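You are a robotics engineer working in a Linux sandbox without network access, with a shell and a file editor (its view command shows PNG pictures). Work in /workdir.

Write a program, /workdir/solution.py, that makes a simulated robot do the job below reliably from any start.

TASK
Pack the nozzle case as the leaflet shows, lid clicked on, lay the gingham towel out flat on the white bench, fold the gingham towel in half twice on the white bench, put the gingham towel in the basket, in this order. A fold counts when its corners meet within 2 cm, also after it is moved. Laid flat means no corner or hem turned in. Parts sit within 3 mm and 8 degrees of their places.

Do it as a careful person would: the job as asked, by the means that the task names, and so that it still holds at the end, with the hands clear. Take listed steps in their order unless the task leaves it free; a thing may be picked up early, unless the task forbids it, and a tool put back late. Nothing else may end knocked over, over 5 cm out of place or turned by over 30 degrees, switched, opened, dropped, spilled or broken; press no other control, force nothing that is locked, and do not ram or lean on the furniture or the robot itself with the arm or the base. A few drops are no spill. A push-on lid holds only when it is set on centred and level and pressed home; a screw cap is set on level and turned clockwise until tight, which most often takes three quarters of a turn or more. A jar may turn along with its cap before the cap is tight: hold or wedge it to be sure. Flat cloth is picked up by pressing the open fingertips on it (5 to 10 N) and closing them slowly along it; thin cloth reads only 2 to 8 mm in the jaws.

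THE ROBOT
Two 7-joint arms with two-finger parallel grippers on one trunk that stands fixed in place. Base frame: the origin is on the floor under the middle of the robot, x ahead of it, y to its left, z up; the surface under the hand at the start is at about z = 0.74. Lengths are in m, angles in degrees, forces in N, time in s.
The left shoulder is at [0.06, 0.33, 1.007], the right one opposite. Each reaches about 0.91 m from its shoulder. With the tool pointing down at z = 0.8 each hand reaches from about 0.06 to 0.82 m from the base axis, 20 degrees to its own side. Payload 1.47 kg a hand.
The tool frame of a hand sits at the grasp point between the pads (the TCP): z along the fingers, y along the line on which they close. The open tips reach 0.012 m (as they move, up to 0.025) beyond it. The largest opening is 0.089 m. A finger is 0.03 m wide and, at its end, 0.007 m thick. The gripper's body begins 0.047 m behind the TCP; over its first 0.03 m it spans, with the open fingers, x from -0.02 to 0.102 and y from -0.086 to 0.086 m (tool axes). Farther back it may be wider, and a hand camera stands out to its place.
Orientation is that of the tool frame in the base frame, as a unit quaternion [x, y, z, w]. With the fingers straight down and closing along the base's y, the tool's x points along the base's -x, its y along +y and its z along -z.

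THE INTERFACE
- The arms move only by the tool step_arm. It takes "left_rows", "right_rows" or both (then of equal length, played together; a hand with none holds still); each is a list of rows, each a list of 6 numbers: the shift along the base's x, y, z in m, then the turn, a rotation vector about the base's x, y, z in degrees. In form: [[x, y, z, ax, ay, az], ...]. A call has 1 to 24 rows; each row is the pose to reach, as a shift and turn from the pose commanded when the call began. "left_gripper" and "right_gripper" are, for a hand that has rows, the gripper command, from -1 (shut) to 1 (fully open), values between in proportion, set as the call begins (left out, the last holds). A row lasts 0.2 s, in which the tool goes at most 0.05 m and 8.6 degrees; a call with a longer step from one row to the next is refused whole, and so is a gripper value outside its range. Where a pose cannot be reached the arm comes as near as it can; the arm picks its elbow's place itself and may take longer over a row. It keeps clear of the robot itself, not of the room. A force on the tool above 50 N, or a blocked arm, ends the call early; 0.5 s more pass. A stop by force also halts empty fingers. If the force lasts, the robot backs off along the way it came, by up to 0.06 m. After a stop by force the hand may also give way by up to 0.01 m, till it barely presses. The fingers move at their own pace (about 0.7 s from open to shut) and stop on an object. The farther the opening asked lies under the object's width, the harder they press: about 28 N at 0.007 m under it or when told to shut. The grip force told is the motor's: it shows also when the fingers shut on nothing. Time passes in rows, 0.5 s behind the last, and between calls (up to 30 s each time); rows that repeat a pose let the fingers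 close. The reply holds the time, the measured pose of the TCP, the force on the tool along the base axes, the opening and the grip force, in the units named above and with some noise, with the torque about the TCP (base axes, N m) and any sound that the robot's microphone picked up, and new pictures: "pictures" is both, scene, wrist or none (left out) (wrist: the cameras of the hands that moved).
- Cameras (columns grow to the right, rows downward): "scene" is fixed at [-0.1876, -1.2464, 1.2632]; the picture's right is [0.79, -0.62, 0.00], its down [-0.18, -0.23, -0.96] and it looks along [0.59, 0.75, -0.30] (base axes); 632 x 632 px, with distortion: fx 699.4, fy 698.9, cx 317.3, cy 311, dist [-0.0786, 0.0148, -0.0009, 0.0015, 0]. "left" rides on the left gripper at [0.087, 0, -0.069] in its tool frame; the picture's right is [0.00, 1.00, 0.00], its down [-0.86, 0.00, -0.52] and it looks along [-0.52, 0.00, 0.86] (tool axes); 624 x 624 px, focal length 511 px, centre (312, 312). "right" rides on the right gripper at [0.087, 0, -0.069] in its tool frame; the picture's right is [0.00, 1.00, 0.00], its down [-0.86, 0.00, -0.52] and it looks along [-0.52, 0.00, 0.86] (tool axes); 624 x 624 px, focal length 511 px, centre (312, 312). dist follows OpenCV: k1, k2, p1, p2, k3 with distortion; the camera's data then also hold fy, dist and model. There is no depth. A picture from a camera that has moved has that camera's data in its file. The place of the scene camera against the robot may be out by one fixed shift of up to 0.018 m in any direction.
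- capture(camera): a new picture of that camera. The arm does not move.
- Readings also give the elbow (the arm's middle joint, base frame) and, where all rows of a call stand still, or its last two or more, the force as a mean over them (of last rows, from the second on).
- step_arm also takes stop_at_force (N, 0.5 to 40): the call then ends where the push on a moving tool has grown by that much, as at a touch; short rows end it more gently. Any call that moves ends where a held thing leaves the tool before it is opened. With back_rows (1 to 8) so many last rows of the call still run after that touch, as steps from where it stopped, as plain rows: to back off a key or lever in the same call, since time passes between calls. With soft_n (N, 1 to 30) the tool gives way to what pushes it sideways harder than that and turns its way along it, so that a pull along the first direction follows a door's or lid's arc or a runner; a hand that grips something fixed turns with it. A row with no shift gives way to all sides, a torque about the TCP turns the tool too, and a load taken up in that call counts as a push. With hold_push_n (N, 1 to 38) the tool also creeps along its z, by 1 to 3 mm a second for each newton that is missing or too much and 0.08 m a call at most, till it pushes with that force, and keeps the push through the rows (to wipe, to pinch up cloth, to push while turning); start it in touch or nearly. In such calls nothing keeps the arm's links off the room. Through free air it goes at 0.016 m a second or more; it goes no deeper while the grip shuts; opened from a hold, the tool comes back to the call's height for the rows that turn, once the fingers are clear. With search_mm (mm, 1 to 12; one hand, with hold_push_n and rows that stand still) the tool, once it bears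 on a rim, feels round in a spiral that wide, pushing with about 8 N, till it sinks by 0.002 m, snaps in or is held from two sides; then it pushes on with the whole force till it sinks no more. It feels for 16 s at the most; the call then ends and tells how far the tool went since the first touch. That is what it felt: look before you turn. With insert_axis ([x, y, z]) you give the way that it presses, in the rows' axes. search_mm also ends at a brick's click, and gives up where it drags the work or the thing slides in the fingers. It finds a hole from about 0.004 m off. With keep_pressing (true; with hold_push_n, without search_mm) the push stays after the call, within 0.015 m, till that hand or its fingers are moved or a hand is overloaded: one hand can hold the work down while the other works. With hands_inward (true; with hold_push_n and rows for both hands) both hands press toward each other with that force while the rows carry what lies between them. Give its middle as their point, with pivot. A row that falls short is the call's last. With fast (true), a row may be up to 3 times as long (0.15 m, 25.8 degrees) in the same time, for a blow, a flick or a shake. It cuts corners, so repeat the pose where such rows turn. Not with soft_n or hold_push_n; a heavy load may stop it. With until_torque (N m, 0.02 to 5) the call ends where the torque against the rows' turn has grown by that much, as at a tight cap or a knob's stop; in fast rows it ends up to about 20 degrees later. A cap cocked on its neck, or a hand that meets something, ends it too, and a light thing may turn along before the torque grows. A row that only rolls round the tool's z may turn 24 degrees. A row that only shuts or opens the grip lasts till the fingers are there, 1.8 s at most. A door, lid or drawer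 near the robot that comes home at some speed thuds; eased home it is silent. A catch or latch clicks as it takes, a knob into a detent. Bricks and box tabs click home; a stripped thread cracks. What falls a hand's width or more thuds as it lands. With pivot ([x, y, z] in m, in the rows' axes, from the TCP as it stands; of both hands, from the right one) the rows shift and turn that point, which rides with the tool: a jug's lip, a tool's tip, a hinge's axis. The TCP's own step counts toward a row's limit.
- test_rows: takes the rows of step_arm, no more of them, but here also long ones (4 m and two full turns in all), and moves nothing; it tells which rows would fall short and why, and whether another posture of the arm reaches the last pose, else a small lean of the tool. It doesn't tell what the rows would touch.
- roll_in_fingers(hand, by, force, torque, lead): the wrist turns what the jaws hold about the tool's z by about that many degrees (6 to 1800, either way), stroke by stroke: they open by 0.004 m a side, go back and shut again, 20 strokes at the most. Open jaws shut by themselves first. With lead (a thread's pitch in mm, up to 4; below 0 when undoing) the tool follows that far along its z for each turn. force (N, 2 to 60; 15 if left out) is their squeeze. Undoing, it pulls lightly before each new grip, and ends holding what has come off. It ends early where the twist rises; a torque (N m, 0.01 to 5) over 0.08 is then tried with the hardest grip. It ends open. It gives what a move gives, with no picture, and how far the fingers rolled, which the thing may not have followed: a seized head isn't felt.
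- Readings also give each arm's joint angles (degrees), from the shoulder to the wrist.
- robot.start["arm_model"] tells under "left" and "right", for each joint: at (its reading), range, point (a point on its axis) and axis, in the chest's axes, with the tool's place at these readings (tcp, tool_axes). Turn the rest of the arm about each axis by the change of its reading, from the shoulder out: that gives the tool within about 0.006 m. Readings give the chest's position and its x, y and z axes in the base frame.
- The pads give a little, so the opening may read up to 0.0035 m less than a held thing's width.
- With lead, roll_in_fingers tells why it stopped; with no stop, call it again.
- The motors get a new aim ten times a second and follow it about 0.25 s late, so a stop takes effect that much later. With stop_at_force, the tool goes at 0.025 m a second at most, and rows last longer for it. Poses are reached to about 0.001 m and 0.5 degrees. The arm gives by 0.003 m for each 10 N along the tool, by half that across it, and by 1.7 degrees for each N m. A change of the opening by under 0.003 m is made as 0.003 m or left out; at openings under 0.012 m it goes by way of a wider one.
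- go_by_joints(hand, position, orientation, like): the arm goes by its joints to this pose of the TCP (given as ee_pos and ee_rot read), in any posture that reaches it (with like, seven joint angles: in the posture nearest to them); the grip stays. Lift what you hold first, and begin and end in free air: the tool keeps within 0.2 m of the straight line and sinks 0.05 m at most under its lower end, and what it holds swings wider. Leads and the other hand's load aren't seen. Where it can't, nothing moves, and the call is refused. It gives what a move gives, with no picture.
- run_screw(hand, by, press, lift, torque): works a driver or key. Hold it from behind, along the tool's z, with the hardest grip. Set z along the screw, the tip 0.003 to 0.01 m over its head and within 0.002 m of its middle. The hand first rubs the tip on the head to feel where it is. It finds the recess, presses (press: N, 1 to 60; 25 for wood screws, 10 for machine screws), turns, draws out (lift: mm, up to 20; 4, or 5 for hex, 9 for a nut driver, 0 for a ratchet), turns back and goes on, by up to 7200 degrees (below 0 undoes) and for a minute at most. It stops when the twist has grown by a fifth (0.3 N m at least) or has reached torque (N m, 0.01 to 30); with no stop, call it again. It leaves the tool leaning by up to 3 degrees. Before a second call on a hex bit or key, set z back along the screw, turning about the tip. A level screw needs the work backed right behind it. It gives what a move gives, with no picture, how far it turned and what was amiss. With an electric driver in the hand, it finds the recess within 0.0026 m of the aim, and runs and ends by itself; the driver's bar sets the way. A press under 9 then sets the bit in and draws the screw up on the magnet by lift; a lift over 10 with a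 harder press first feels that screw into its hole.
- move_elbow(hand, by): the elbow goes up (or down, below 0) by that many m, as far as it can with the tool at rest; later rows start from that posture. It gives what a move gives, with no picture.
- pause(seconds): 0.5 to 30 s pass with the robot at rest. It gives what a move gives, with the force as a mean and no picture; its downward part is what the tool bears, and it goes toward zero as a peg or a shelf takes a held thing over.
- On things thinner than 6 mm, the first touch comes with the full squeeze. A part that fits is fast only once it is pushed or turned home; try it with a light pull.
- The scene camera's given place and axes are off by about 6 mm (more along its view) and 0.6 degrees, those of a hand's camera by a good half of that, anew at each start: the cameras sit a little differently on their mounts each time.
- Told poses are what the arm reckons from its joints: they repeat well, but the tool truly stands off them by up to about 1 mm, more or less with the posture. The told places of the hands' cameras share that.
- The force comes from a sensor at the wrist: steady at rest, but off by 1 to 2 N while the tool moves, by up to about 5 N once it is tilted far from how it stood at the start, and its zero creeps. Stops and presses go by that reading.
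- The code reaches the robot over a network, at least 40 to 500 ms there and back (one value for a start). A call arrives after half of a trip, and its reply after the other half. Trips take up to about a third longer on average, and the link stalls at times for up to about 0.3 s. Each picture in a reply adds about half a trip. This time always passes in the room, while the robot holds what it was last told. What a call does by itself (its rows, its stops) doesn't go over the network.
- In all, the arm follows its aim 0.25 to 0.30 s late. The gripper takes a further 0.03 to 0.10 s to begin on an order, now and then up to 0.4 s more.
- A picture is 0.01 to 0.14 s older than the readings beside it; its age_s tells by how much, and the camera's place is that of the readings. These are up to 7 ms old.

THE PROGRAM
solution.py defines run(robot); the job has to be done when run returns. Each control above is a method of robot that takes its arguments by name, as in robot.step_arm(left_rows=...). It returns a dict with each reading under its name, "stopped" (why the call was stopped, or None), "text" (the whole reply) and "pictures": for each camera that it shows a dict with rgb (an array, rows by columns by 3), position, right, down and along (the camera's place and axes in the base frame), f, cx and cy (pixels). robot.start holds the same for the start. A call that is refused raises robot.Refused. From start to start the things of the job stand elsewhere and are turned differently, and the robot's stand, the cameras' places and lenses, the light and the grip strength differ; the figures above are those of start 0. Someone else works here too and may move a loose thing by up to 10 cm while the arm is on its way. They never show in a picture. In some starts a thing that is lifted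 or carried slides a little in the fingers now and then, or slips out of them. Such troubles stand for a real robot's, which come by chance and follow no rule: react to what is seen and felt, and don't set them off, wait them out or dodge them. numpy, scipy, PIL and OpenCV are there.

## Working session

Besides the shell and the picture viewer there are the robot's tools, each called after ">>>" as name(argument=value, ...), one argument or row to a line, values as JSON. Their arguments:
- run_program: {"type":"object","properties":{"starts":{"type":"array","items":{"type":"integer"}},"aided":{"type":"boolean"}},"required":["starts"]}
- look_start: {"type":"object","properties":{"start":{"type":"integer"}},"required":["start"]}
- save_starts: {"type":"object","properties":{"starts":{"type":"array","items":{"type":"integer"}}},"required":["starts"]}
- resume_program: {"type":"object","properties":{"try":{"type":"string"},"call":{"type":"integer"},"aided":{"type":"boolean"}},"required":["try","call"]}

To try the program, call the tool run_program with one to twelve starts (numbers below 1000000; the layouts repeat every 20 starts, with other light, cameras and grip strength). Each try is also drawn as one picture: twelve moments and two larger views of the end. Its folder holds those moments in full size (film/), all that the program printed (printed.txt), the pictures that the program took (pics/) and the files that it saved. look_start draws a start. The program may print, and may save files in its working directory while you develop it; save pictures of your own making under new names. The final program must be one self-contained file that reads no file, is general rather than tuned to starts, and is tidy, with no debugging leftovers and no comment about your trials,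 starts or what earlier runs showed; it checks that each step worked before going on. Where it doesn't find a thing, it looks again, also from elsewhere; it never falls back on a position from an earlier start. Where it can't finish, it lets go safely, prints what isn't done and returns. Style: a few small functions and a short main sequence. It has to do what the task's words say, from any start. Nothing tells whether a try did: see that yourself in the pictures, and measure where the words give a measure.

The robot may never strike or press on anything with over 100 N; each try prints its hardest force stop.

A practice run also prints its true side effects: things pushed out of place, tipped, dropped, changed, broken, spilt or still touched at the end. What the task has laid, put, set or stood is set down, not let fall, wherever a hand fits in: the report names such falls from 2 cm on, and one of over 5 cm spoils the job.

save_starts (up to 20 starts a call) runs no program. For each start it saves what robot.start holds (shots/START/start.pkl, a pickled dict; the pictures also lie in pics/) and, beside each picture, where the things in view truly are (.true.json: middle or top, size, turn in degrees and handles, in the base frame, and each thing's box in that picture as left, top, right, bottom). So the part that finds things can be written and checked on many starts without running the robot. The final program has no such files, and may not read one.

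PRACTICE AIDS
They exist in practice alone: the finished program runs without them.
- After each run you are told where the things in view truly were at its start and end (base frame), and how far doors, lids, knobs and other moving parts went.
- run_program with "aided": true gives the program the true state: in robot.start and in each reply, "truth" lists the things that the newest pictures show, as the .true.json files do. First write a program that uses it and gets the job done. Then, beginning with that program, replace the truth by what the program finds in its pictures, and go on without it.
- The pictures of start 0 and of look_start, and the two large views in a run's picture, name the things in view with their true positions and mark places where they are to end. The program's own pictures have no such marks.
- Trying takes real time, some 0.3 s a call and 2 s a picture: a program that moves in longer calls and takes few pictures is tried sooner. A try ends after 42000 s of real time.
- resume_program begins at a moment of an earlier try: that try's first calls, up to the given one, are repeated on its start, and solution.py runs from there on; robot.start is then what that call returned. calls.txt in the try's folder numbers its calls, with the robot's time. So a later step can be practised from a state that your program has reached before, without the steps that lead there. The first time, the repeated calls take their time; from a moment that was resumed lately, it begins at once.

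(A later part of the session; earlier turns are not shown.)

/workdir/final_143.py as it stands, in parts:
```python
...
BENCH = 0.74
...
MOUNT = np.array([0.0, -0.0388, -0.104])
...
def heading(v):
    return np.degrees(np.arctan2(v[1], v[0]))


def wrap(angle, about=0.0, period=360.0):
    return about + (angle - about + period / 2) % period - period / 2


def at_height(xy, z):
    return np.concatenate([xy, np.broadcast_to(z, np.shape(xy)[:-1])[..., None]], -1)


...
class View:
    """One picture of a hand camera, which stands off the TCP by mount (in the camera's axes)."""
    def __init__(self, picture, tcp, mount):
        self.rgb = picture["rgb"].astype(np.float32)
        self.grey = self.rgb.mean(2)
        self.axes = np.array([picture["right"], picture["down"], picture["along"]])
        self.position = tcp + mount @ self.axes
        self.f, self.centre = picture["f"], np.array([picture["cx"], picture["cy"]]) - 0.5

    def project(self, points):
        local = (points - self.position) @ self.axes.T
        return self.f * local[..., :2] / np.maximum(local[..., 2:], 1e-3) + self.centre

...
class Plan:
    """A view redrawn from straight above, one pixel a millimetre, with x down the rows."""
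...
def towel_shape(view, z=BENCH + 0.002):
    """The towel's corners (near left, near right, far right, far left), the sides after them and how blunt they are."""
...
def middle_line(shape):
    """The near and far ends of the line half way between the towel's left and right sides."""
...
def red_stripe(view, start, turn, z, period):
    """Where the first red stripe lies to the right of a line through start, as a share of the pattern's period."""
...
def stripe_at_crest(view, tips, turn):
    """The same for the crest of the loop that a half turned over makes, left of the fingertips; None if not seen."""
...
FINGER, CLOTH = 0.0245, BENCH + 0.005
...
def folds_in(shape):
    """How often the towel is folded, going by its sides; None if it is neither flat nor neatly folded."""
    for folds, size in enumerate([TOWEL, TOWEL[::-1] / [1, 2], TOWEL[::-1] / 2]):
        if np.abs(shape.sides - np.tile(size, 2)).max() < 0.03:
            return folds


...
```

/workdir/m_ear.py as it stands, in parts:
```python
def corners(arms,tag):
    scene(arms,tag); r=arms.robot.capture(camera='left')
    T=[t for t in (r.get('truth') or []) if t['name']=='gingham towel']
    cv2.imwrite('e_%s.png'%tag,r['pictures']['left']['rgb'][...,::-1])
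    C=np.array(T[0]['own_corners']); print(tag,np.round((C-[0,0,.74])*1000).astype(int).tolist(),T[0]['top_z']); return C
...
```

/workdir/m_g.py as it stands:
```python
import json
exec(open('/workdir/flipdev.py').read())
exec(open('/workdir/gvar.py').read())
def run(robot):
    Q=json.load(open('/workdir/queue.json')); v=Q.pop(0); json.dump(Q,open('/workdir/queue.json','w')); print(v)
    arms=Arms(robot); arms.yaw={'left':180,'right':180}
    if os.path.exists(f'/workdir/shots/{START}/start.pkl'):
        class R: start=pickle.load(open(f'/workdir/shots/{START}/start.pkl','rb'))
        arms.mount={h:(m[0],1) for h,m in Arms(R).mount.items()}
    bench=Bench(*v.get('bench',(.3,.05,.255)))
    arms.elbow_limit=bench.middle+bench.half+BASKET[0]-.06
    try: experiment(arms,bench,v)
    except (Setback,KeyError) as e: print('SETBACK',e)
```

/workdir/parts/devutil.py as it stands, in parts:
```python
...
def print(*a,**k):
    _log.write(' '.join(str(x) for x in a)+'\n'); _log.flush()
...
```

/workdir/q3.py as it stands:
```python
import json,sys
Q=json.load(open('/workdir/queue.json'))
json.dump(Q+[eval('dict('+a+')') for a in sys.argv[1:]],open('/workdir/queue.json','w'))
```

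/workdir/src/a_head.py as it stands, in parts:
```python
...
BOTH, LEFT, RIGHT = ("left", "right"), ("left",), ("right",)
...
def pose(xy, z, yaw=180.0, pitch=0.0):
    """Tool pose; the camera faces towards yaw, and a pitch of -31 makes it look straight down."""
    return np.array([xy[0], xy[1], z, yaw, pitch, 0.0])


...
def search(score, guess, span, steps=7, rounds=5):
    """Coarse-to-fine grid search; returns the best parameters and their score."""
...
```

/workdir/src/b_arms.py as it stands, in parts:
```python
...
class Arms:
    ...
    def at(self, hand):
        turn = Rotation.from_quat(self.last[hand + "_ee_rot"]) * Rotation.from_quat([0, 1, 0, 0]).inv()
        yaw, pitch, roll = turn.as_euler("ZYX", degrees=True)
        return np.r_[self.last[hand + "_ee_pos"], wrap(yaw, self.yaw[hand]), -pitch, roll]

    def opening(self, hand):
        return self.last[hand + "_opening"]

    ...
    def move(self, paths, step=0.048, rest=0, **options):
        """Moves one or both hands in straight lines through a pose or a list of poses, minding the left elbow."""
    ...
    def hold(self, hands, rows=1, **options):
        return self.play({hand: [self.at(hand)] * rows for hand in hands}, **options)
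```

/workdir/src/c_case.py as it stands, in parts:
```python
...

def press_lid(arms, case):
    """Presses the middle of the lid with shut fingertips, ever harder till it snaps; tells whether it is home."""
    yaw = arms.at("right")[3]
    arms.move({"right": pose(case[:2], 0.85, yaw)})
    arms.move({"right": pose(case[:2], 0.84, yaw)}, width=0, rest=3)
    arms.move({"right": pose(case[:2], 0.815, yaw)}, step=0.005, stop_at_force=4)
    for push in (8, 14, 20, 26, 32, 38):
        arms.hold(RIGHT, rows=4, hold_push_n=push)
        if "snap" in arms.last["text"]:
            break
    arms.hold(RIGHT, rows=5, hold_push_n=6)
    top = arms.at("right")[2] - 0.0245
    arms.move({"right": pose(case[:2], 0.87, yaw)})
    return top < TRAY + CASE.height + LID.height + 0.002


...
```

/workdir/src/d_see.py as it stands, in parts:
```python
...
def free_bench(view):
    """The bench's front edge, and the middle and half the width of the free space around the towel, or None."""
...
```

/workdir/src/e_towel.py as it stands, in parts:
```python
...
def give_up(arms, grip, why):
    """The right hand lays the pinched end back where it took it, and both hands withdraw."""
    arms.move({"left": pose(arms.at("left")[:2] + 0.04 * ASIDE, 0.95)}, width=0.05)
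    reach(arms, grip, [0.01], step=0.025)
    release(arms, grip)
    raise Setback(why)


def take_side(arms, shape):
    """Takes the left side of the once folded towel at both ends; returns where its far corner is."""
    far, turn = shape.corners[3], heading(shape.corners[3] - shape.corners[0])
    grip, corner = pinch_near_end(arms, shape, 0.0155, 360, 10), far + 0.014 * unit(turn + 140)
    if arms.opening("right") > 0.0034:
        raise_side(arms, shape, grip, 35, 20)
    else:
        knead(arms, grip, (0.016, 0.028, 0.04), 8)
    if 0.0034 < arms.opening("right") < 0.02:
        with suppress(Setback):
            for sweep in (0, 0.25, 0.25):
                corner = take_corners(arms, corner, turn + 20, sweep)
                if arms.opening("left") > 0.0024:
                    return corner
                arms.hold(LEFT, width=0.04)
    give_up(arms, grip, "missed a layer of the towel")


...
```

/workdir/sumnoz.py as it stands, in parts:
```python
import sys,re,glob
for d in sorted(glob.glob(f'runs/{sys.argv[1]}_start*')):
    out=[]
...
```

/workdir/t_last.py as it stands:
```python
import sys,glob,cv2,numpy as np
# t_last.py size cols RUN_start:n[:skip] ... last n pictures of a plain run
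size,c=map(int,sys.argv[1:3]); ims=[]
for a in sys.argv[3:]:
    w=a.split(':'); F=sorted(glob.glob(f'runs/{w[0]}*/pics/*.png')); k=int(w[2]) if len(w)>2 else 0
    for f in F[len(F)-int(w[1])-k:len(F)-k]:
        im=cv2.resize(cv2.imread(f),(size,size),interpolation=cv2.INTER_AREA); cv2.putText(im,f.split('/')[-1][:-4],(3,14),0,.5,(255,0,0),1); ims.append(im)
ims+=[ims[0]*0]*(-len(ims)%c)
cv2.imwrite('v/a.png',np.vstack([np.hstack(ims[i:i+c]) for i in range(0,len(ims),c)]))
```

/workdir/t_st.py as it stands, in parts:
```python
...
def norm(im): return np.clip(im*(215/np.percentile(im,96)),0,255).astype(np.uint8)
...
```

View /workdir/v/a.png

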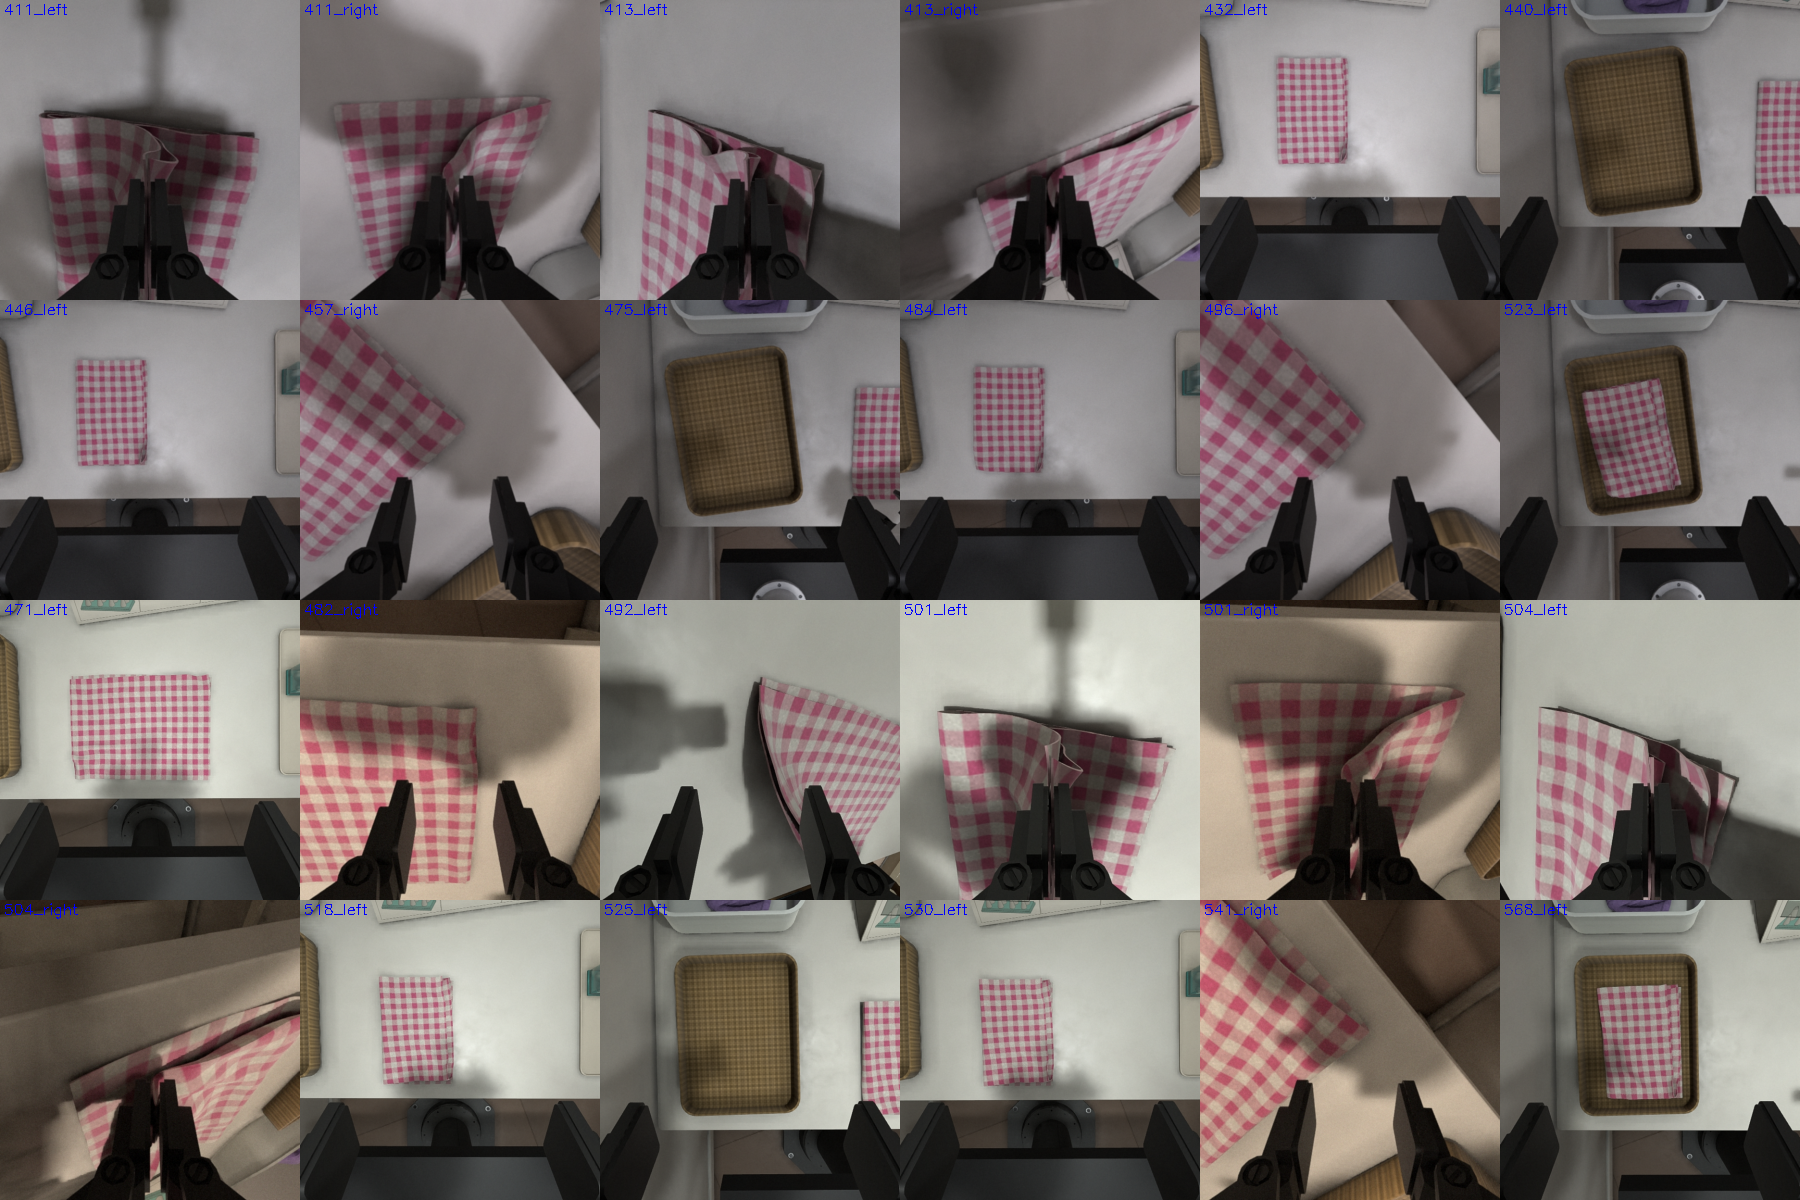

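```bash
cd /workdir && cat > t_ev.py <<'E'
import json,cv2,numpy as np,sys,glob
exec(open('final_143.py').read())
def load(f,mount):
    j=json.load(open(f[:-4]+'.json')); j['rgb']=cv2.imread(f)[...,::-1].copy()
    axes=np.array([j['right'],j['down'],j['along']]); tcp=np.array(j['position'])-MOUNT@axes
    v=View(j,tcp,MOUNT); v.tcp=tcp
    v.z=axes.T@np.array([0,-.52,.86]); return v
ims=[]
for d in sorted(glob.glob(f'runs/{sys.argv[1]}_start*')):
    F=sorted(glob.glob(d+'/pics/*_left.png')); V=[load(f,0) for f in F[-16:]]; F=F[-16:]
    once=[i for i,v in enumerate(V) if v.position[2]>1.25 and towel_shape(v) is not None and folds_in(towel_shape(v))==1]
    if not once: continue
    i=once[-1]; sh=towel_shape(V[i]); near,far=middle_line(sh)
    stripe=red_stripe(V[i],.85*near+.15*far,heading(far-near),BENCH+.008,.024); out=[]
    for k in range(i+1,len(V)):
        v=V[k]
        if v.position[2]>1.1:
            s2=towel_shape(v); out.append('twice '+str(np.round(s2.sides*1000))); p=Plan(v,s2.corners[2],(45,45),BENCH+.006)
            pts=at_height(s2.corners[2]+np.array([-.03,.025])+np.mgrid[50:-51:-.5,50:-51:-.5].transpose(1,2,0)/1000,BENCH+.006)
            im=cv2.remap(v.rgb,np.float32(v.project(pts)),None,cv2.INTER_CUBIC)[...,::-1].clip(0,255).astype('uint8').copy(); cv2.putText(im,d[-4:],(3,14),0,.5,(255,0,0),1); ims.append(im); break
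        tips=v.tcp+v.z*FINGER
        if abs(v.z[1])>.55 and tips[2]<.77:
            seen=stripe_at_crest(v,tips[:2],0.)
            out.append('%s y%.0f %s'%(F[k][-12:-9],tips[1]*1000,None if seen is None else round(wrap(seen+stripe-.26,.15,1),2)))
    print(d[-4:],np.round(sh.sides*1000),'s%.2f'%stripe,*out)
ims+=[ims[0]*0]*(-len(ims)%5)
cv2.imwrite('v/a.png',np.vstack([np.hstack(ims[i:i+5]) for i in range(0,len(ims),5)]))
E
python3 t_ev.py 143
```

```text
3020 [306. 234. 319. 233.] s0.32 355 y52 0.02 twice [149. 236. 154. 240.]
3022 [306. 236. 311. 235.] s0.24 396 y15 -0.06 twice [148. 236. 156. 237.]
3023 [305. 235. 314. 236.] s0.29 413 y41 0.04 twice [150. 237. 153. 239.]
3024 [307. 235. 311. 236.] s0.27 393 y-19 -0.04 twice [150. 236. 154. 237.]
3025 [301. 239. 308. 224.] s0.24 504 y35 -0.1 twice [150. 239. 157. 242.]
3026 [305. 232. 323. 233.] s0.29 390 y39 0.29 396 y46 -0.08 twice [150. 236. 151. 235.]
3027 [308. 233. 318. 236.] s0.25 527 y39 -0.07 twice [150. 236. 152. 239.]
3029 [312. 240. 320. 239.] s0.22 397 y27 -0.2 398 y23 -0.04 twice [152. 239. 154. 240.]
3030 [306. 237. 327. 233.] s0.32 398 y48 -0.35 404 y53 0.17 twice [145. 237. 158. 238.]
3031 [307. 235. 326. 234.] s0.32 418 y32 0.03 twice [150. 236. 155. 238.]
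```

View /workdir/v/a.png

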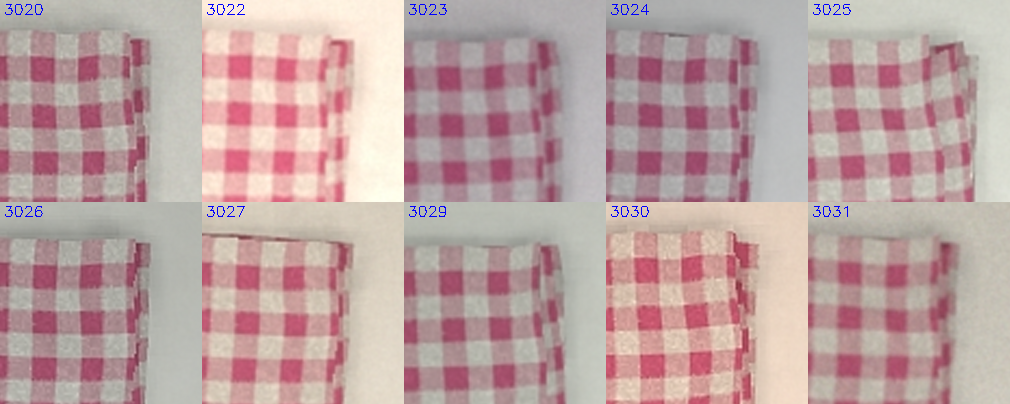

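```bash
cd /workdir && cat > t_sq.py <<'E'
exec(open('t_ev.py').read().split('ims=[]')[0])
ims=[]
def crop(v,c,tag,h=40):
    pts=at_height(c+np.mgrid[h:-h-.1:-.5,h:-h-.1:-.5].transpose(1,2,0)/1000,BENCH+.004)
    im=cv2.remap(v.rgb,np.float32(v.project(pts)),None,cv2.INTER_CUBIC)[...,::-1].clip(0,255).astype('uint8').copy(); cv2.putText(im,tag,(3,14),0,.5,(255,0,0),1); return im
for d in sorted(glob.glob(f'runs/{sys.argv[1]}_start*')):
    out=[]; last=None
    for f in sorted(glob.glob(d+'/pics/*_left.png'))[1:]:
        if json.load(open(f[:-4]+'.json'))['position'][2]<1.27: continue
        v=load(f,0); s=towel_shape(v)
        if s is None: continue
        lo=np.diff(np.linalg.norm(s.corners[:2]-s.corners[2:],axis=1))[0]
        if s.area>.9: out.append('%s:%.0f'%(f[-12:-9],lo*1000)); flat=s
        elif folds_in(s)==1: out.append('ONCE'); last=(v,s)
        else: out.append('%.1f'%s.area)
    if last:
        print(d[-4:],*out,np.round(flat.sides*1000),np.round(flat.blunt*1000))
        ims.append(np.vstack([crop(last[0],last[1].corners[k]+[-.02,s*.015],d[-4:]+n) for k,s,n in ((3,-1,'L'),(2,1,'R'))]))
cv2.imwrite('v/a.png',np.hstack(ims))
E
python3 t_sq.py 143
```

```text
3020 0.2 0.2 0.2 224:-11 236:-10 260:-9 280:-3 292:25 306:19 ONCE 0.3 0.3 [461. 305. 470. 311.] [3. 6. 5. 6.]
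3022 0.2 0.2 0.2 223:-2 0.9 266:-5 289:-3 304:2 319:16 337:11 ONCE 0.3 0.3 [467. 305. 467. 308.] [2. 2. 7. 6.]
3023 0.2 0.2 0.2 0.2 232:-2 249:-3 277:-6 304:-0 321:1 338:21 354:14 ONCE 0.3 0.3 0.3 [466. 304. 469. 308.] [3. 4. 4. 7.]
3024 0.2 0.2 0.2 0.2 234:9 249:11 276:-3 299:1 314:22 332:14 ONCE 0.3 0.3 [465. 306. 467. 309.] [2. 3. 4. 6.]
3025 0.2 0.2 0.2 225:-6 241:-7 268:3 291:3 306:23 323:15 ONCE ONCE ONCE 0.3 0.3 [471. 308. 469. 310.] [2. 2. 6. 8.]
3026 0.2 0.2 0.2 0.2 248:-5 260:-6 284:-4 303:-1 316:0 328:19 341:18 ONCE 0.3 0.3 [463. 305. 465. 309.] [2. 5. 6. 4.]
3027 0.2 0.2 0.2 0.2 0.9 0.9 0.9 304:-4 0.9 0.9 0.9 0.9 0.9 0.9 404:-3 415:-15 425:-12 444:2 456:4 467:17 480:10 ONCE 0.3 0.3 [467. 307. 467. 310.] [3. 5. 5. 8.]
3029 0.2 0.2 0.2 0.9 241:-10 267:7 289:5 305:8 320:19 338:12 ONCE 0.3 0.3 [477. 313. 475. 313.] [2. 1. 6. 7.]
3030 0.2 0.2 0.9 0.9 266:-10 282:-4 306:-4 321:23 338:13 ONCE 0.3 0.3 [459. 313. 470. 311.] [3. 8. 4. 6.]
3031 0.2 0.2 0.2 222:1 239:-2 269:5 295:4 310:3 325:16 340:27 358:20 ONCE 0.3 0.3 0.3 [466. 309. 471. 312.] [3. 2. 3. 6.]
```

View /workdir/v/a.png

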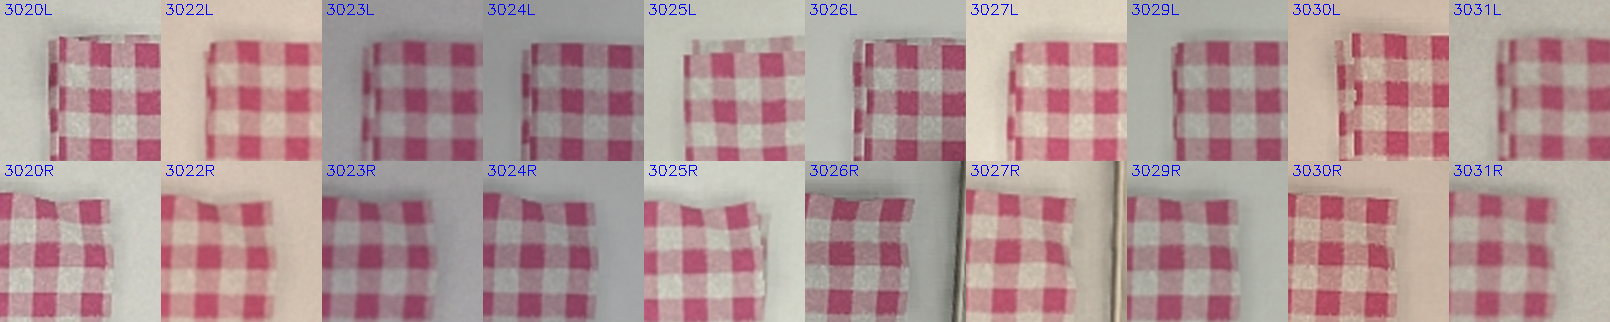

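```bash
cd /workdir && python3 t_last.py 300 6 143_start3025:12:12; ls runs/143_start3025/pics | grep png | tail -26 | tr '\n' ' '; echo; awk '{printf "%s:%.1f ",$1,$2-p; p=$2} END{print ""}' runs/143_start3025/calls.txt | cut -d' ' -f318-420; echo;  awk '{printf "%s:%.1f ",$1,$2-p; p=$2} END{print ""}' runs/143_start3023/calls.txt | cut -d' ' -f395-470
```

```text
312_left.png 323_left.png 334_left.png 334_right.png 349_left.png 360_right.png 371_left.png 379_left.png 388_left.png 410_left.png 421_right.png 432_left.png 440_left.png 449_left.png 471_left.png 482_right.png 492_left.png 501_left.png 501_right.png 504_left.png 504_right.png 518_left.png 525_left.png 530_left.png 541_right.png 568_left.png 
318:1.3 319:1.4 320:5.9 321:1.7 322:1.7 323:0.9 324:0.8 325:1.0 326:2.7 327:1.1 328:1.0 329:1.6 330:1.3 331:1.2 332:0.9 333:1.0 334:2.7 335:1.0 336:1.1 337:1.1 338:1.1 339:1.3 340:1.2 341:0.9 342:1.1 343:2.7 344:1.6 345:1.1 346:1.1 347:1.1 348:1.3 349:1.8 350:0.9 351:2.2 352:1.3 353:1.2 354:1.1 355:0.9 356:1.7 357:1.6 358:1.8 359:1.8 360:1.7 361:0.8 362:0.9 363:1.9 364:1.2 365:1.7 366:1.7 367:1.6 368:1.7 369:1.7 370:1.0 371:2.1 372:1.7 373:1.1 374:2.7 375:1.3 376:1.1 377:1.2 378:5.9 379:1.7 380:1.7 381:0.8 382:0.9 383:1.0 384:2.7 385:1.6 386:1.1 387:1.6 388:1.3 389:1.2 390:0.9 391:1.0 392:2.6 393:1.1 394:1.1 395:1.1 396:1.0 397:1.3 398:1.1 399:0.9 400:0.9 401:2.7 402:1.1 403:1.1 404:1.1 405:1.0 406:1.3 407:1.7 408:0.9 409:1.6 410:1.1 411:1.3 412:1.1 413:0.8 414:1.7 415:1.7 416:1.6 417:1.9 418:1.6 419:1.1 420:0.9

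395:1.0 396:2.1 397:1.3 398:1.7 399:1.8 400:1.8 401:1.8 402:1.7 403:1.9 404:1.4 405:1.4 406:0.9 407:1.1 408:2.8 409:1.4 410:1.2 411:1.2 412:1.8 413:1.6 414:1.2 415:1.1 416:1.4 417:1.2 418:1.0 419:1.4 420:2.6 421:1.5 422:1.9 423:0.9 424:2.9 425:1.7 426:2.0 427:1.8 428:1.8 429:1.8 430:1.6 431:1.6 432:1.0 433:2.0 434:1.4 435:1.8 436:2.6 437:1.7 438:2.0 439:1.7 440:1.8 441:1.4 442:1.4 443:1.0 444:1.2 445:2.8 446:1.3 447:1.2 448:1.4 449:1.8 450:2.4 451:2.6 452:0.9 453:1.2 454:2.6 455:1.2 456:1.5 457:1.1 458:1.6 459:1.4 460:5.4 461:2.2 462:4.6 463:1.1 464:1.4 465:1.2 466:1.4 467:1.7 468:1.2 469:1.0 
```

View /workdir/v/a.png

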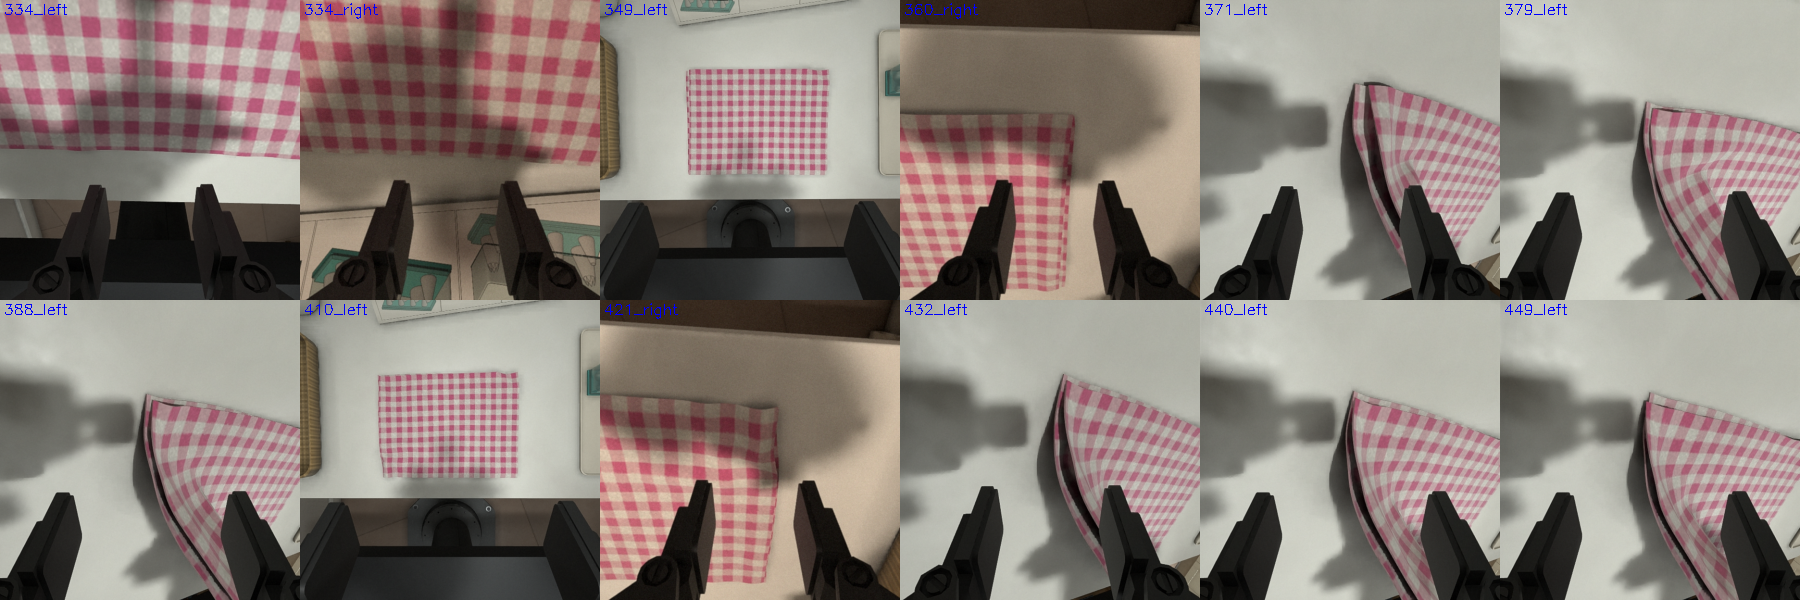

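```bash
cd /workdir && python3 - <<'E'
import glob,re
for f in sorted(glob.glob('runs/1[2-4]*_start*/log.txt')):
    L=open(f).read().split('\n'); o=lambda x: re.findall(r' o([\d.]+)',x); out=[]
    for i,l in enumerate(L):
        if 'scene_hang1' in l: p=[x for x in L[i-3:i] if ' l[' in x]; out.append('once'+'/'.join(o(p[-1])))
        if 'scene_pinched2' in l:
            sc=[o(x)[0] for x in L[i:i+34] if ' l[' in x and 'w0.000' in x and float(o(x)[0])>0][:3]
            if sc: out.append('sc'+','.join(sc))
        if l.startswith('TELL shut'): out.append(l[10:])
        if l.startswith('TELL laid'): out.append('laid'+l.split()[2])
    if any(x.startswith('sc') for x in out): print(f.split('/')[1].replace('_start',':'),*out)
E
grep -H "^scoop" runs/*/printed.txt | sed 's/runs.//; s/.printed.txt//' | tr '\n' ';'
```

```text
134:1904 once2.3/2.3 sc2.7 -4,-1,14 -2,3,10 o 2.7 6.5 laid7/12
134:1905 once2.4/2.4 sc10.0 -2,12,8 -16,4,1 o 10.0 6.8 laid16/20
134:1906 once2.4/2.4 sc2.8 -0,0,12 -0,1,11 o 2.8 6.4 laid13/13
134:1907 once2.3/2.3 sc2.9 -0,1,14 -1,4,14 o 2.9 6.7 laid10/12
134:1908 once2.5/2.5 sc2.8 2,4,20 -1,6,15 o 2.8 4.7 laid16/16
134:1909 once2.3/2.3 sc3.6 -0,0,15 -0,0,12 o 3.6 6.9 laid12/12
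134:1910 once2.5/2.8 sc2.8 1,4,15 -3,6,14 o 2.8 6.8 laid9/10
134:1911 once2.5/2.5 sc2.9 1,2,16 -1,3,13 o 2.9 6.5 laid12/12
134:1912 once2.4/2.4 sc3.3 -2,4,9 -2,-1,3 o 3.3 7.3 laid18/18
134:1913 once2.3/2.3 sc3.5 -1,15,14 -18,6,1 o 3.5 7.2 laid19/20
134:1914 once2.3/2.3 sc2.9 2,4,17 -1,2,13 o 2.9 6.8 laid11/11
134:1918 once2.4/2.4 sc2.7 1,4,19 -1,4,17 o 2.7 6.4 laid13/13
136:1920 once2.4/2.4 sc2.8 -4,-0,12 -5,1,11 o 2.8 6.4 laid12/12
136:1921 once2.7/2.4 sc2.7 -3,2,18 -5,8,6 o 2.7 10.8 laid65/65
136:1922 once2.4/2.4 sc2.9 -6,-0,12 -5,1,11 o 2.9 6.5 laid11/16
136:1923 once2.5/2.9 sc2.9 -1,3,13 -5,8,10 o 2.9 6.8 laid9/9
136:1928 once2.4/2.4 sc2.4,2.7 -4,-1,11 -4,4,8 o 2.7 6.0 laid16/17
136:1930 once2.5/2.5 sc2.9 -3,-3,9 -3,3,9 o 2.9 6.8 laid11/18
136:1931 once2.5/2.5 sc2.5 -7,-3,11 -5,-2,10 o 2.5 6.4 laid12/13
136:1933 once2.4/2.4 sc1.7,1.2 sc36.5 -7,-2,13 -5,-3,12 o 36.5 2.9
136:1935 once2.4/2.4 sc2.8 0,1,11 -4,-3,11 o 2.8 4.4 laid10/12
136:1937 once2.5/2.5 sc2.9 2,4,18 -8,0,9 o 2.9 6.8 laid15/15
129_start3012:scoop 3.8 6.1;131_start3012:scoop 1.6 4.8;131_start3012:scoop 1.9 4.8;133_start3012:scoop 2.6 7.0;135_start1908:scoop 2.8 5.9;
```

```bash
cd /workdir && grep -n "0.002" src_bak_128/e_towel.py | grep opening; awk '{printf "%s:%.1f ",$1,$2-p; p=$2} END{print ""}' runs/143_start3025/calls.txt | cut -d' ' -f290-322; python3 - <<'E'
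exec(open('/workdir/t_ev.py').read().split('ims=[]')[0])
for f in sorted(glob.glob('runs/143_start3025/pics/*_left.png'))[1:4]: print(f,free_bench(load(f,0)))
E
ls shots | tr '\n' ' ' | cut -c1-300
```

```text
426:                if arms.opening("left") > 0.002:
517:    return arms.opening("left") > 0.002
538:    if arms.opening("right") < 0.002:
290:0.9 291:1.2 292:2.7 293:1.3 294:1.3 295:1.2 296:5.9 297:1.7 298:4.6 299:2.7 300:2.9 301:1.1 302:2.4 303:3.5 304:0.9 305:1.9 306:1.2 307:1.7 308:1.7 309:1.7 310:1.6 311:1.7 312:0.9 313:2.1 314:1.6 315:1.1 316:2.7 317:1.3 318:1.3 319:1.4 320:5.9 321:1.7 322:1.7
runs/143_start3025/pics/191_left.png Bench(front=np.float64(0.2942), middle=np.float64(0.008499999999999952), half=np.float64(0.2865))
runs/143_start3025/pics/194_left.png Bench(front=np.float64(0.2943), middle=np.float64(0.0061999999999999555), half=np.float64(0.28700000000000003))
runs/143_start3025/pics/198_left.png Bench(front=np.float64(0.2934), middle=np.float64(0.0062999999999999445), half=np.float64(0.2875))
0 1 10 11 12 13 1301 1306 1312 1313 1314 1315 14 15 16 17 18 19 2 20 21 22 23 24 25 26 27 28 29 3 30 31 32 33 34 35 36 37 38 39 4 5 6 7 8 9 
```

>>> save_starts(
  starts=[3025],
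)

```text
shots/3025: start.pkl, pics/000_scene.true.json, pics/000_right.true.json, pics/000_left.true.json
```

```bash
cd /workdir && python3 - <<'E'
s=open('src/e_towel.py').read()
def rep(a,b):
    global s
    assert s.count(a)==1,a
    s=s.replace(a,b)
rep('if arms.opening("left") > 0.0024:','if arms.opening("left") > 0.00215:')
open('src/e_towel.py','w').write(s)
E
python3 build.py m_g.py; echo '[]'>queue.json; python3 q3.py "bench=(0.3,0.006,0.28),stow=1"
```

```text
1366 lines
```

>>> resume_program(
  try="143_start3025",
  call=306,
  aided=true,
)

```text
start 3025: the program ran to its end; ended at 657 s after 127 calls; force stops 0; side effects: none; picture: runs/145_start3025/film.png
truly, at the start (base frame, m): nozzle case middle [0.551, -0.38, 0.76], turned -90.0 degrees; large piping nozzle middle [0.466, -0.316, 0.764], turned -90.0 degrees; large piping nozzle middle [0.401, -0.359, 0.764], turned -90.0 degrees; large piping nozzle middle [0.466, -0.402, 0.764], turned -90.0 degrees; large piping nozzle middle [0.401, -0.445, 0.764], turned -90.0 degrees; small piping nozzle middle [0.401, -0.316, 0.759], turned -90.0 degrees; small piping nozzle middle [0.466, -0.359, 0.759], turned -90.0 degrees; small piping nozzle middle [0.401, -0.402, 0.759], turned -90.0 degrees; small piping nozzle middle [0.466, -0.445, 0.759], turned -90.0 degrees; nozzle case lid middle [0.636, -0.38, 0.769], turned -90.0 degrees; gingham towel middle [0.504, -0.027, 0.762], its own corners [[0.491, -0.003, 0.741], [0.573, -0.15, 0.745], [0.424, -0.132, 0.741], [0.467, 0.143, 0.761]], 21% lying open; white bench top [0.646, -0.005, 0.74], turned -90.0 degrees; draining tray middle [0.511, -0.38, 0.744], turned -90.0 degrees; nozzle leaflet middle [0.816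, -0.026, 0.873], turned -82.0 degrees; basket middle [0.498, 0.419, 0.762], turned -88.0 degrees
truly, at the end (base frame, m): nozzle case middle [0.557, -0.379, 0.76], turned -90.0 degrees; large piping nozzle middle [0.568, -0.323, 0.776], turned -88.0 degrees; large piping nozzle middle [0.568, -0.36, 0.776], turned -89.0 degrees; large piping nozzle middle [0.568, -0.397, 0.776], turned -87.0 degrees; large piping nozzle middle [0.568, -0.435, 0.776], turned -90.0 degrees; small piping nozzle middle [0.543, -0.324, 0.771], turned -90.0 degrees; small piping nozzle middle [0.542, -0.361, 0.771], turned -90.0 degrees; small piping nozzle middle [0.543, -0.398, 0.771], turned -89.0 degrees; small piping nozzle middle [0.542, -0.434, 0.771], turned -90.0 degrees; nozzle case lid middle [0.557, -0.379, 0.776], turned -90.0 degrees; gingham towel middle [0.489, 0.42, 0.749], its own corners [[0.599, 0.348, 0.757], [0.601, 0.351, 0.757], [0.6, 0.346, 0.748], [0.601, 0.344, 0.757]], 26% lying open; white bench top [0.646, -0.005, 0.74], turned -90.0 degrees; basket top [0.498, 0.419, 0.745], turned -88.0 degrees; draining tray middle [0.514, -0.38, 0.744], turned -90.0 degrees; basket middle [0.498, 0.419, 0.762], turned -88.0 degrees; nozzle leaflet middle [0.816, -0.026, 0.873], turned -82.0 degrees
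{'bench': [0.3, 0.006, 0.28], 'stow': 1}
open 88.8 88.8 [  0.4965   0.1574   0.9491 180.1148   0.2291  -0.1148] [  0.4167  -0.4536   0.9202 179.9998  -0.1146  -0.2292]
once 322/322 y 154 162 -155 -160 x 2 0 -2 0 z 2 1 5 12 t12 o 88.8 88.8
scoop 2.4 6.0
shut -3,-2,6 -6,-14,6 o 2.4 6.0
unpatted 16/17 y 8 6 -5 -8 x 0 2 -2 0 z 9 12 3 16 t26 o 18.4 17.5
seen (-4,1|) (5,-1|-2,4) (-7,8|) (-5,-8|-3,-3)
pull s0.27 -0.04@21/11
laid 14/15 y 6 6 -3 -8 x -1 2 -2 0 z 8 10 3 12 t26 o 30.0 17.5
crease 14/15 y 6 5 -3 -8 x 1 4 -2 -2 z 8 10 3 11 t109 o 10.3 1.9
crease 13/13 y 6 4 -2 -8 x 0 3 -2 -2 z 7 10 3 10 t109 o 3.6 1.9
basket 7/10 y 1 4 -1 -3 x -1 1 0 1 z 17 17 8 17 t25 o 88.8 27.6
```

```bash
cd /workdir && python3 - <<'E'
import glob,re
for f in sorted(glob.glob('runs/1[2-4]*_start*/log.txt')):
    L=open(f).read().split('\n'); o=lambda x: re.findall(r' o([\d.]+)',x)
    for i,l in enumerate(L):
        if re.search(r' r\[.*y(39|40|41)\d .*w0.000 .*hold_push_n\': 6',l):
            n=[x for x in L[i+1:i+6] if ' r[' in x]
            print(f.split('/')[1].replace('_start',':'),o(l)[-1],'>',o(n[0])[-1] if n else '',end=' | ')
E
echo; grep -h "hold_push_n.*heard: snap" runs/*/log.txt | sed 's/.*F\[[^]]*, \([-0-9.]*\)\].*hold_push_n.: \([0-9]*\)}\(.*STOP\)\?.*/\2:\1\3/' | cut -c1-16 | sort -n | tr '\n' ' '; f=$(grep -l "heard: snap" runs/*/log.txt | tail -1); echo $f; grep -B9 -A3 "heard: snap" $f | cut -c1-160; awk '{printf "%s:%.1f ",$1,$2-p; p=$2} END{print ""}' runs/143_start3021/calls.txt | cut -d' ' -f132-156
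```

```text
134:1904 2.3 > 1.9 | 134:1905 5.2 > 2.0 | 134:1906 6.9 > 3.6 | 134:1907 2.3 > 2.3 | 134:1908 7.7 > 1.9 | 134:1909 2.3 > 2.0 | 134:1910 5.3 > 4.3 | 134:1911 4.0 > 4.0 | 134:1912 5.3 >  | 134:1913 6.7 > 2.3 | 134:1918 8.0 > 3.6 | 135:1908 5.6 > 5.3 | 136:1920 4.4 > 2.0 | 136:1921 5.2 > 5.2 | 136:1922 2.4 > 2.4 | 136:1923 2.2 > 2.2 | 136:1928 2.0 > 2.0 | 136:1930 3.6 > 2.2 | 136:1931 2.0 > 2.0 | 136:1937 4.4 > 4.4 | 142:1933 4.1 > 1.9 | 145:3025 3.6 > 1.9 | 
12:10.5 15:15.0 36:1.3 STOP 36:34.2 36:34.6 36:34.6 36:34.8 36:34.8 36:34.8 36:34.8 36:34.9 36:35.0 36:35.0 36:35.1 36:35.2 36:35.2 36:35.2 36:35.2 36:35.3 36:35.3 36:35.4 36:35.4 36:35.4 36:35.7 36:35.7 36:35.8 36:35.8 36:35.9 36:36.2 36:36.3 36:36.4 36:36.4 36:36.4 36:36.6 36:36.8 runs/053_start1210/log.txt
    211.7 r[0.5607, -0.276, 0.8263]y88 F[-1.0, 0.0, 7.7] o0.0 e[0.19, -0.26, 1.26]  {'hold_push_n': 8} 
    213.4 r[0.5613, -0.2761, 0.8253]y88 F[-3.9, -0.1, 15.0] o0.0 e[0.19, -0.26, 1.26]  {'hold_push_n': 15}  heard: snap
    215.1 r[0.5621, -0.2758, 0.8249]y88 F[-4.4, -0.8, 20.1] o0.0 e[0.19, -0.26, 1.26]  {'hold_push_n': 21} 
    216.8 r[0.5631, -0.2758, 0.8249]y88 F[-7.1, -0.4, 27.8] o0.0 e[0.19, -0.26, 1.26]  {'hold_push_n': 27} 
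    218.5 r[0.5641, -0.2758, 0.825]y88 F[-6.5, -1.2, 30.8] o0.0 e[0.19, -0.26, 1.26]  {'hold_push_n': 32} 
132:0.8 133:1.2 134:2.1 135:2.6 136:1.1 137:1.1 138:0.8 139:1.6 140:2.2 141:1.5 142:1.0 143:1.0 144:1.0 145:0.9 146:1.4 147:1.6 148:1.5 149:1.4 150:1.3 151:1.3 152:1.1 153:3.5 154:0.8 155:1.3 156:0.8
```

```bash
cd /workdir && python3 - <<'E'
def rep(a,b):
    global s
    assert s.count(a)==1,a
    s=s.replace(a,b)
s=open('src/e_towel.py').read()
rep('''    if arms.opening("right") < 0.002:
        give_up(arms, corner, "missed the corner")''','''    if arms.opening("right") < 0.0015:
        give_up(arms, corner, "missed the corner")''')
open('src/e_towel.py','w').write(s)
s=open('src/c_case.py').read()
rep('''def press_lid(arms, case):
''','''def touch_lid(arms, case, yaw):
    arms.move({"right": pose(case[:2], 0.84, yaw)}, width=0, rest=3)
    arms.move({"right": pose(case[:2], 0.815, yaw)}, step=0.005, stop_at_force=4)


def press_lid(arms, case):
''')
rep('''    arms.move({"right": pose(case[:2], 0.84, yaw)}, width=0, rest=3)
    arms.move({"right": pose(case[:2], 0.815, yaw)}, step=0.005, stop_at_force=4)
    for push in (8, 14, 20, 26, 32, 38):
        arms.hold(RIGHT, rows=4, hold_push_n=push)
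        if "snap" in arms.last["text"]:
            break
''','''    touch_lid(arms, case, yaw)
    try:
        for push in (8, 14, 20, 26, 32, 38):
            arms.hold(RIGHT, rows=4, hold_push_n=push)
            if "snap" in arms.last["text"]:
                break
    except Setback:  # the jolt of the snap may end the press early
        touch_lid(arms, case, yaw)
''')
open('src/c_case.py','w').write(s)
E
cat > x_lid.py <<'E'
arms.yaw['right']=float(wrap(arms.at('right')[3],150))
print('home',press_lid(arms,arms.at('right')))
E
python3 build.py m_g.py; echo '[]'>queue.json; python3 q3.py "exec='x_lid.py'"
```

```text
1373 lines
```

>>> resume_program(
  try="143_start3021",
  call=145,
  aided=true,
)

```text
start 3021: the program ran to its end; ended at 208 s after 8 calls; force stops 0; side effects: none; picture: runs/146_start3021/film.png
truly, at the start (base frame, m): nozzle case middle [0.554, -0.339, 0.76], turned -91.0 degrees; large piping nozzle middle [0.471, -0.272, 0.764], turned -91.0 degrees; large piping nozzle middle [0.405, -0.314, 0.764], turned -91.0 degrees; large piping nozzle middle [0.469, -0.358, 0.764], turned -91.0 degrees; large piping nozzle middle [0.402, -0.4, 0.764], turned -91.0 degrees; small piping nozzle middle [0.406, -0.271, 0.759], turned -91.0 degrees; small piping nozzle middle [0.47, -0.315, 0.759], turned -91.0 degrees; small piping nozzle middle [0.404, -0.357, 0.759], turned -91.0 degrees; small piping nozzle middle [0.467, -0.401, 0.759], turned -91.0 degrees; nozzle case lid middle [0.639, -0.341, 0.769], turned -91.0 degrees; gingham towel middle [0.504, 0.023, 0.762], its own corners [[0.491, 0.047, 0.741], [0.573, -0.1, 0.745], [0.424, -0.082, 0.741], [0.467, 0.193, 0.761]], 21% lying open; white bench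 top [0.646, 0.045, 0.74], turned -90.0 degrees; basket top [0.504, 0.457, 0.745], turned -90.0 degrees; draining tray middle [0.514, -0.338, 0.744], turned -91.0 degrees; nozzle leaflet middle [0.842, 0.038, 0.873], turned -80.0 degrees
truly, at the end (base frame, m): nozzle case middle [0.563, -0.336, 0.76], turned -91.0 degrees; large piping nozzle middle [0.575, -0.317, 0.776], turned -87.0 degrees; large piping nozzle middle [0.574, -0.354, 0.776], turned -89.0 degrees; large piping nozzle middle [0.575, -0.28, 0.776], turned -89.0 degrees; large piping nozzle middle [0.573, -0.392, 0.776], turned -92.0 degrees; small piping nozzle middle [0.55, -0.28, 0.771], turned -91.0 degrees; small piping nozzle middle [0.548, -0.354, 0.771], turned -92.0 degrees; small piping nozzle middle [0.548, -0.392, 0.771], turned -92.0 degrees; small piping nozzle middle [0.549, -0.318, 0.771], turned -91.0 degrees; nozzle case lid middle [0.563, -0.336, 0.776], turned -91.0 degrees; gingham towel middle [0.504, 0.023, 0.762], its own corners [[0.491, 0.047, 0.741], [0.573, -0.1, 0.745], [0.424, -0.082, 0.741], [0.467, 0.193, 0.761]], 21% lying open; white bench top [0.646, 0.045, 0.74], turned -90.0 degrees; basket top [0.504, 0.457, 0.745], turned -90.0 degrees; draining tray middle [0.518, -0.337, 0.744], turned -91.0 degrees; nozzle leaflet middle [0.842, 0.038, 0.873], turned -80.0 degrees
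{'exec': 'x_lid.py'}
open 88.7 70.7 [  0.4553   0.0829   1.0158 359.8854  -0.0001   0.1146] [  0.5604  -0.3363   0.8493 449.0275   0.0014  -0.1621]
home True
```

```bash
cd /workdir; cut -c1-260 $(ls -d runs/*_start3021 | tail -1)/log.txt
```

```text
    197.9 r[0.5605, -0.3359, 0.85]y89 F[0.3, 0.2, 0.1] o70.7 e[0.18, -0.33, 1.28]   
    199.3 r[0.5599, -0.3364, 0.84]y89 F[0.4, 0.3, 0.0] o0.0 e[0.19, -0.33, 1.28] w0.000  
    200.9 r[0.5607, -0.3365, 0.8276]y89 F[0.3, 0.3, 0.2] o0.0 e[0.2, -0.33, 1.27]  {'stop_at_force': 4} STOP stopped in row 5 (right hand): the force on the tool changed by as much as was asked; the commanded pose now l
    202.4 r[0.5613, -0.3363, 0.8273]y89 F[-1.9, 0.5, 8.3] o0.0 e[0.2, -0.33, 1.27]  {'hold_push_n': 8} 
    203.8 r[0.5622, -0.3365, 0.8271]y89 F[-4.6, 0.5, 15.0] o0.0 e[0.2, -0.33, 1.27]  {'hold_push_n': 14} 
    205.2 r[0.5626, -0.3365, 0.826]y89 F[-5.7, 0.3, 20.1] o0.0 e[0.2, -0.33, 1.27]  {'hold_push_n': 20}  heard: snap
    206.8 r[0.5625, -0.3364, 0.8264]y89 F[0.9, -0.4, 6.0] o0.0 e[0.2, -0.33, 1.27]  {'hold_push_n': 6} 
    207.8 r[0.5584, -0.3366, 0.8659]y89 F[0.3, 0.5, 0.1] o0.0 e[0.17, -0.33, 1.28]   
```

```bash
cd /workdir && sed -i 's/return top < TRAY + CASE.height + LID.height + 0.002$/return top < TRAY + CASE.height + LID.height + 0.0027/' src/c_case.py && python3 build.py && awk 'length>120' solution.py; grep -n "LID.height + 0.00" solution.py; grep -n "truth\|open(\|pickle\|mark(" solution.py; python3 -c "exec(open('solution.py').read())"; cp solution.py final_147.py; diff final_143.py final_147.py
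```

```text
1300 lines
498:    return top < TRAY + CASE.height + LID.height + 0.0027
477a478,482
> def touch_lid(arms, case, yaw):
>     arms.move({"right": pose(case[:2], 0.84, yaw)}, width=0, rest=3)
>     arms.move({"right": pose(case[:2], 0.815, yaw)}, step=0.005, stop_at_force=4)
> 
> 
482,487c487,494
<     arms.move({"right": pose(case[:2], 0.84, yaw)}, width=0, rest=3)
<     arms.move({"right": pose(case[:2], 0.815, yaw)}, step=0.005, stop_at_force=4)
<     for push in (8, 14, 20, 26, 32, 38):
<         arms.hold(RIGHT, rows=4, hold_push_n=push)
<         if "snap" in arms.last["text"]:
<             break
---
>     touch_lid(arms, case, yaw)
>     try:
>         for push in (8, 14, 20, 26, 32, 38):
>             arms.hold(RIGHT, rows=4, hold_push_n=push)
>             if "snap" in arms.last["text"]:
>                 break
>     except Setback:  # the jolt of the snap may end the press early
>         touch_lid(arms, case, yaw)
491c498
<     return top < TRAY + CASE.height + LID.height + 0.002
---
>     return top < TRAY + CASE.height + LID.height + 0.0027
1086c1093
<                 if arms.opening("left") > 0.0024:
---
>                 if arms.opening("left") > 0.00215:
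1224c1231
<     if arms.opening("right") < 0.002:
---
>     if arms.opening("right") < 0.0015:
```

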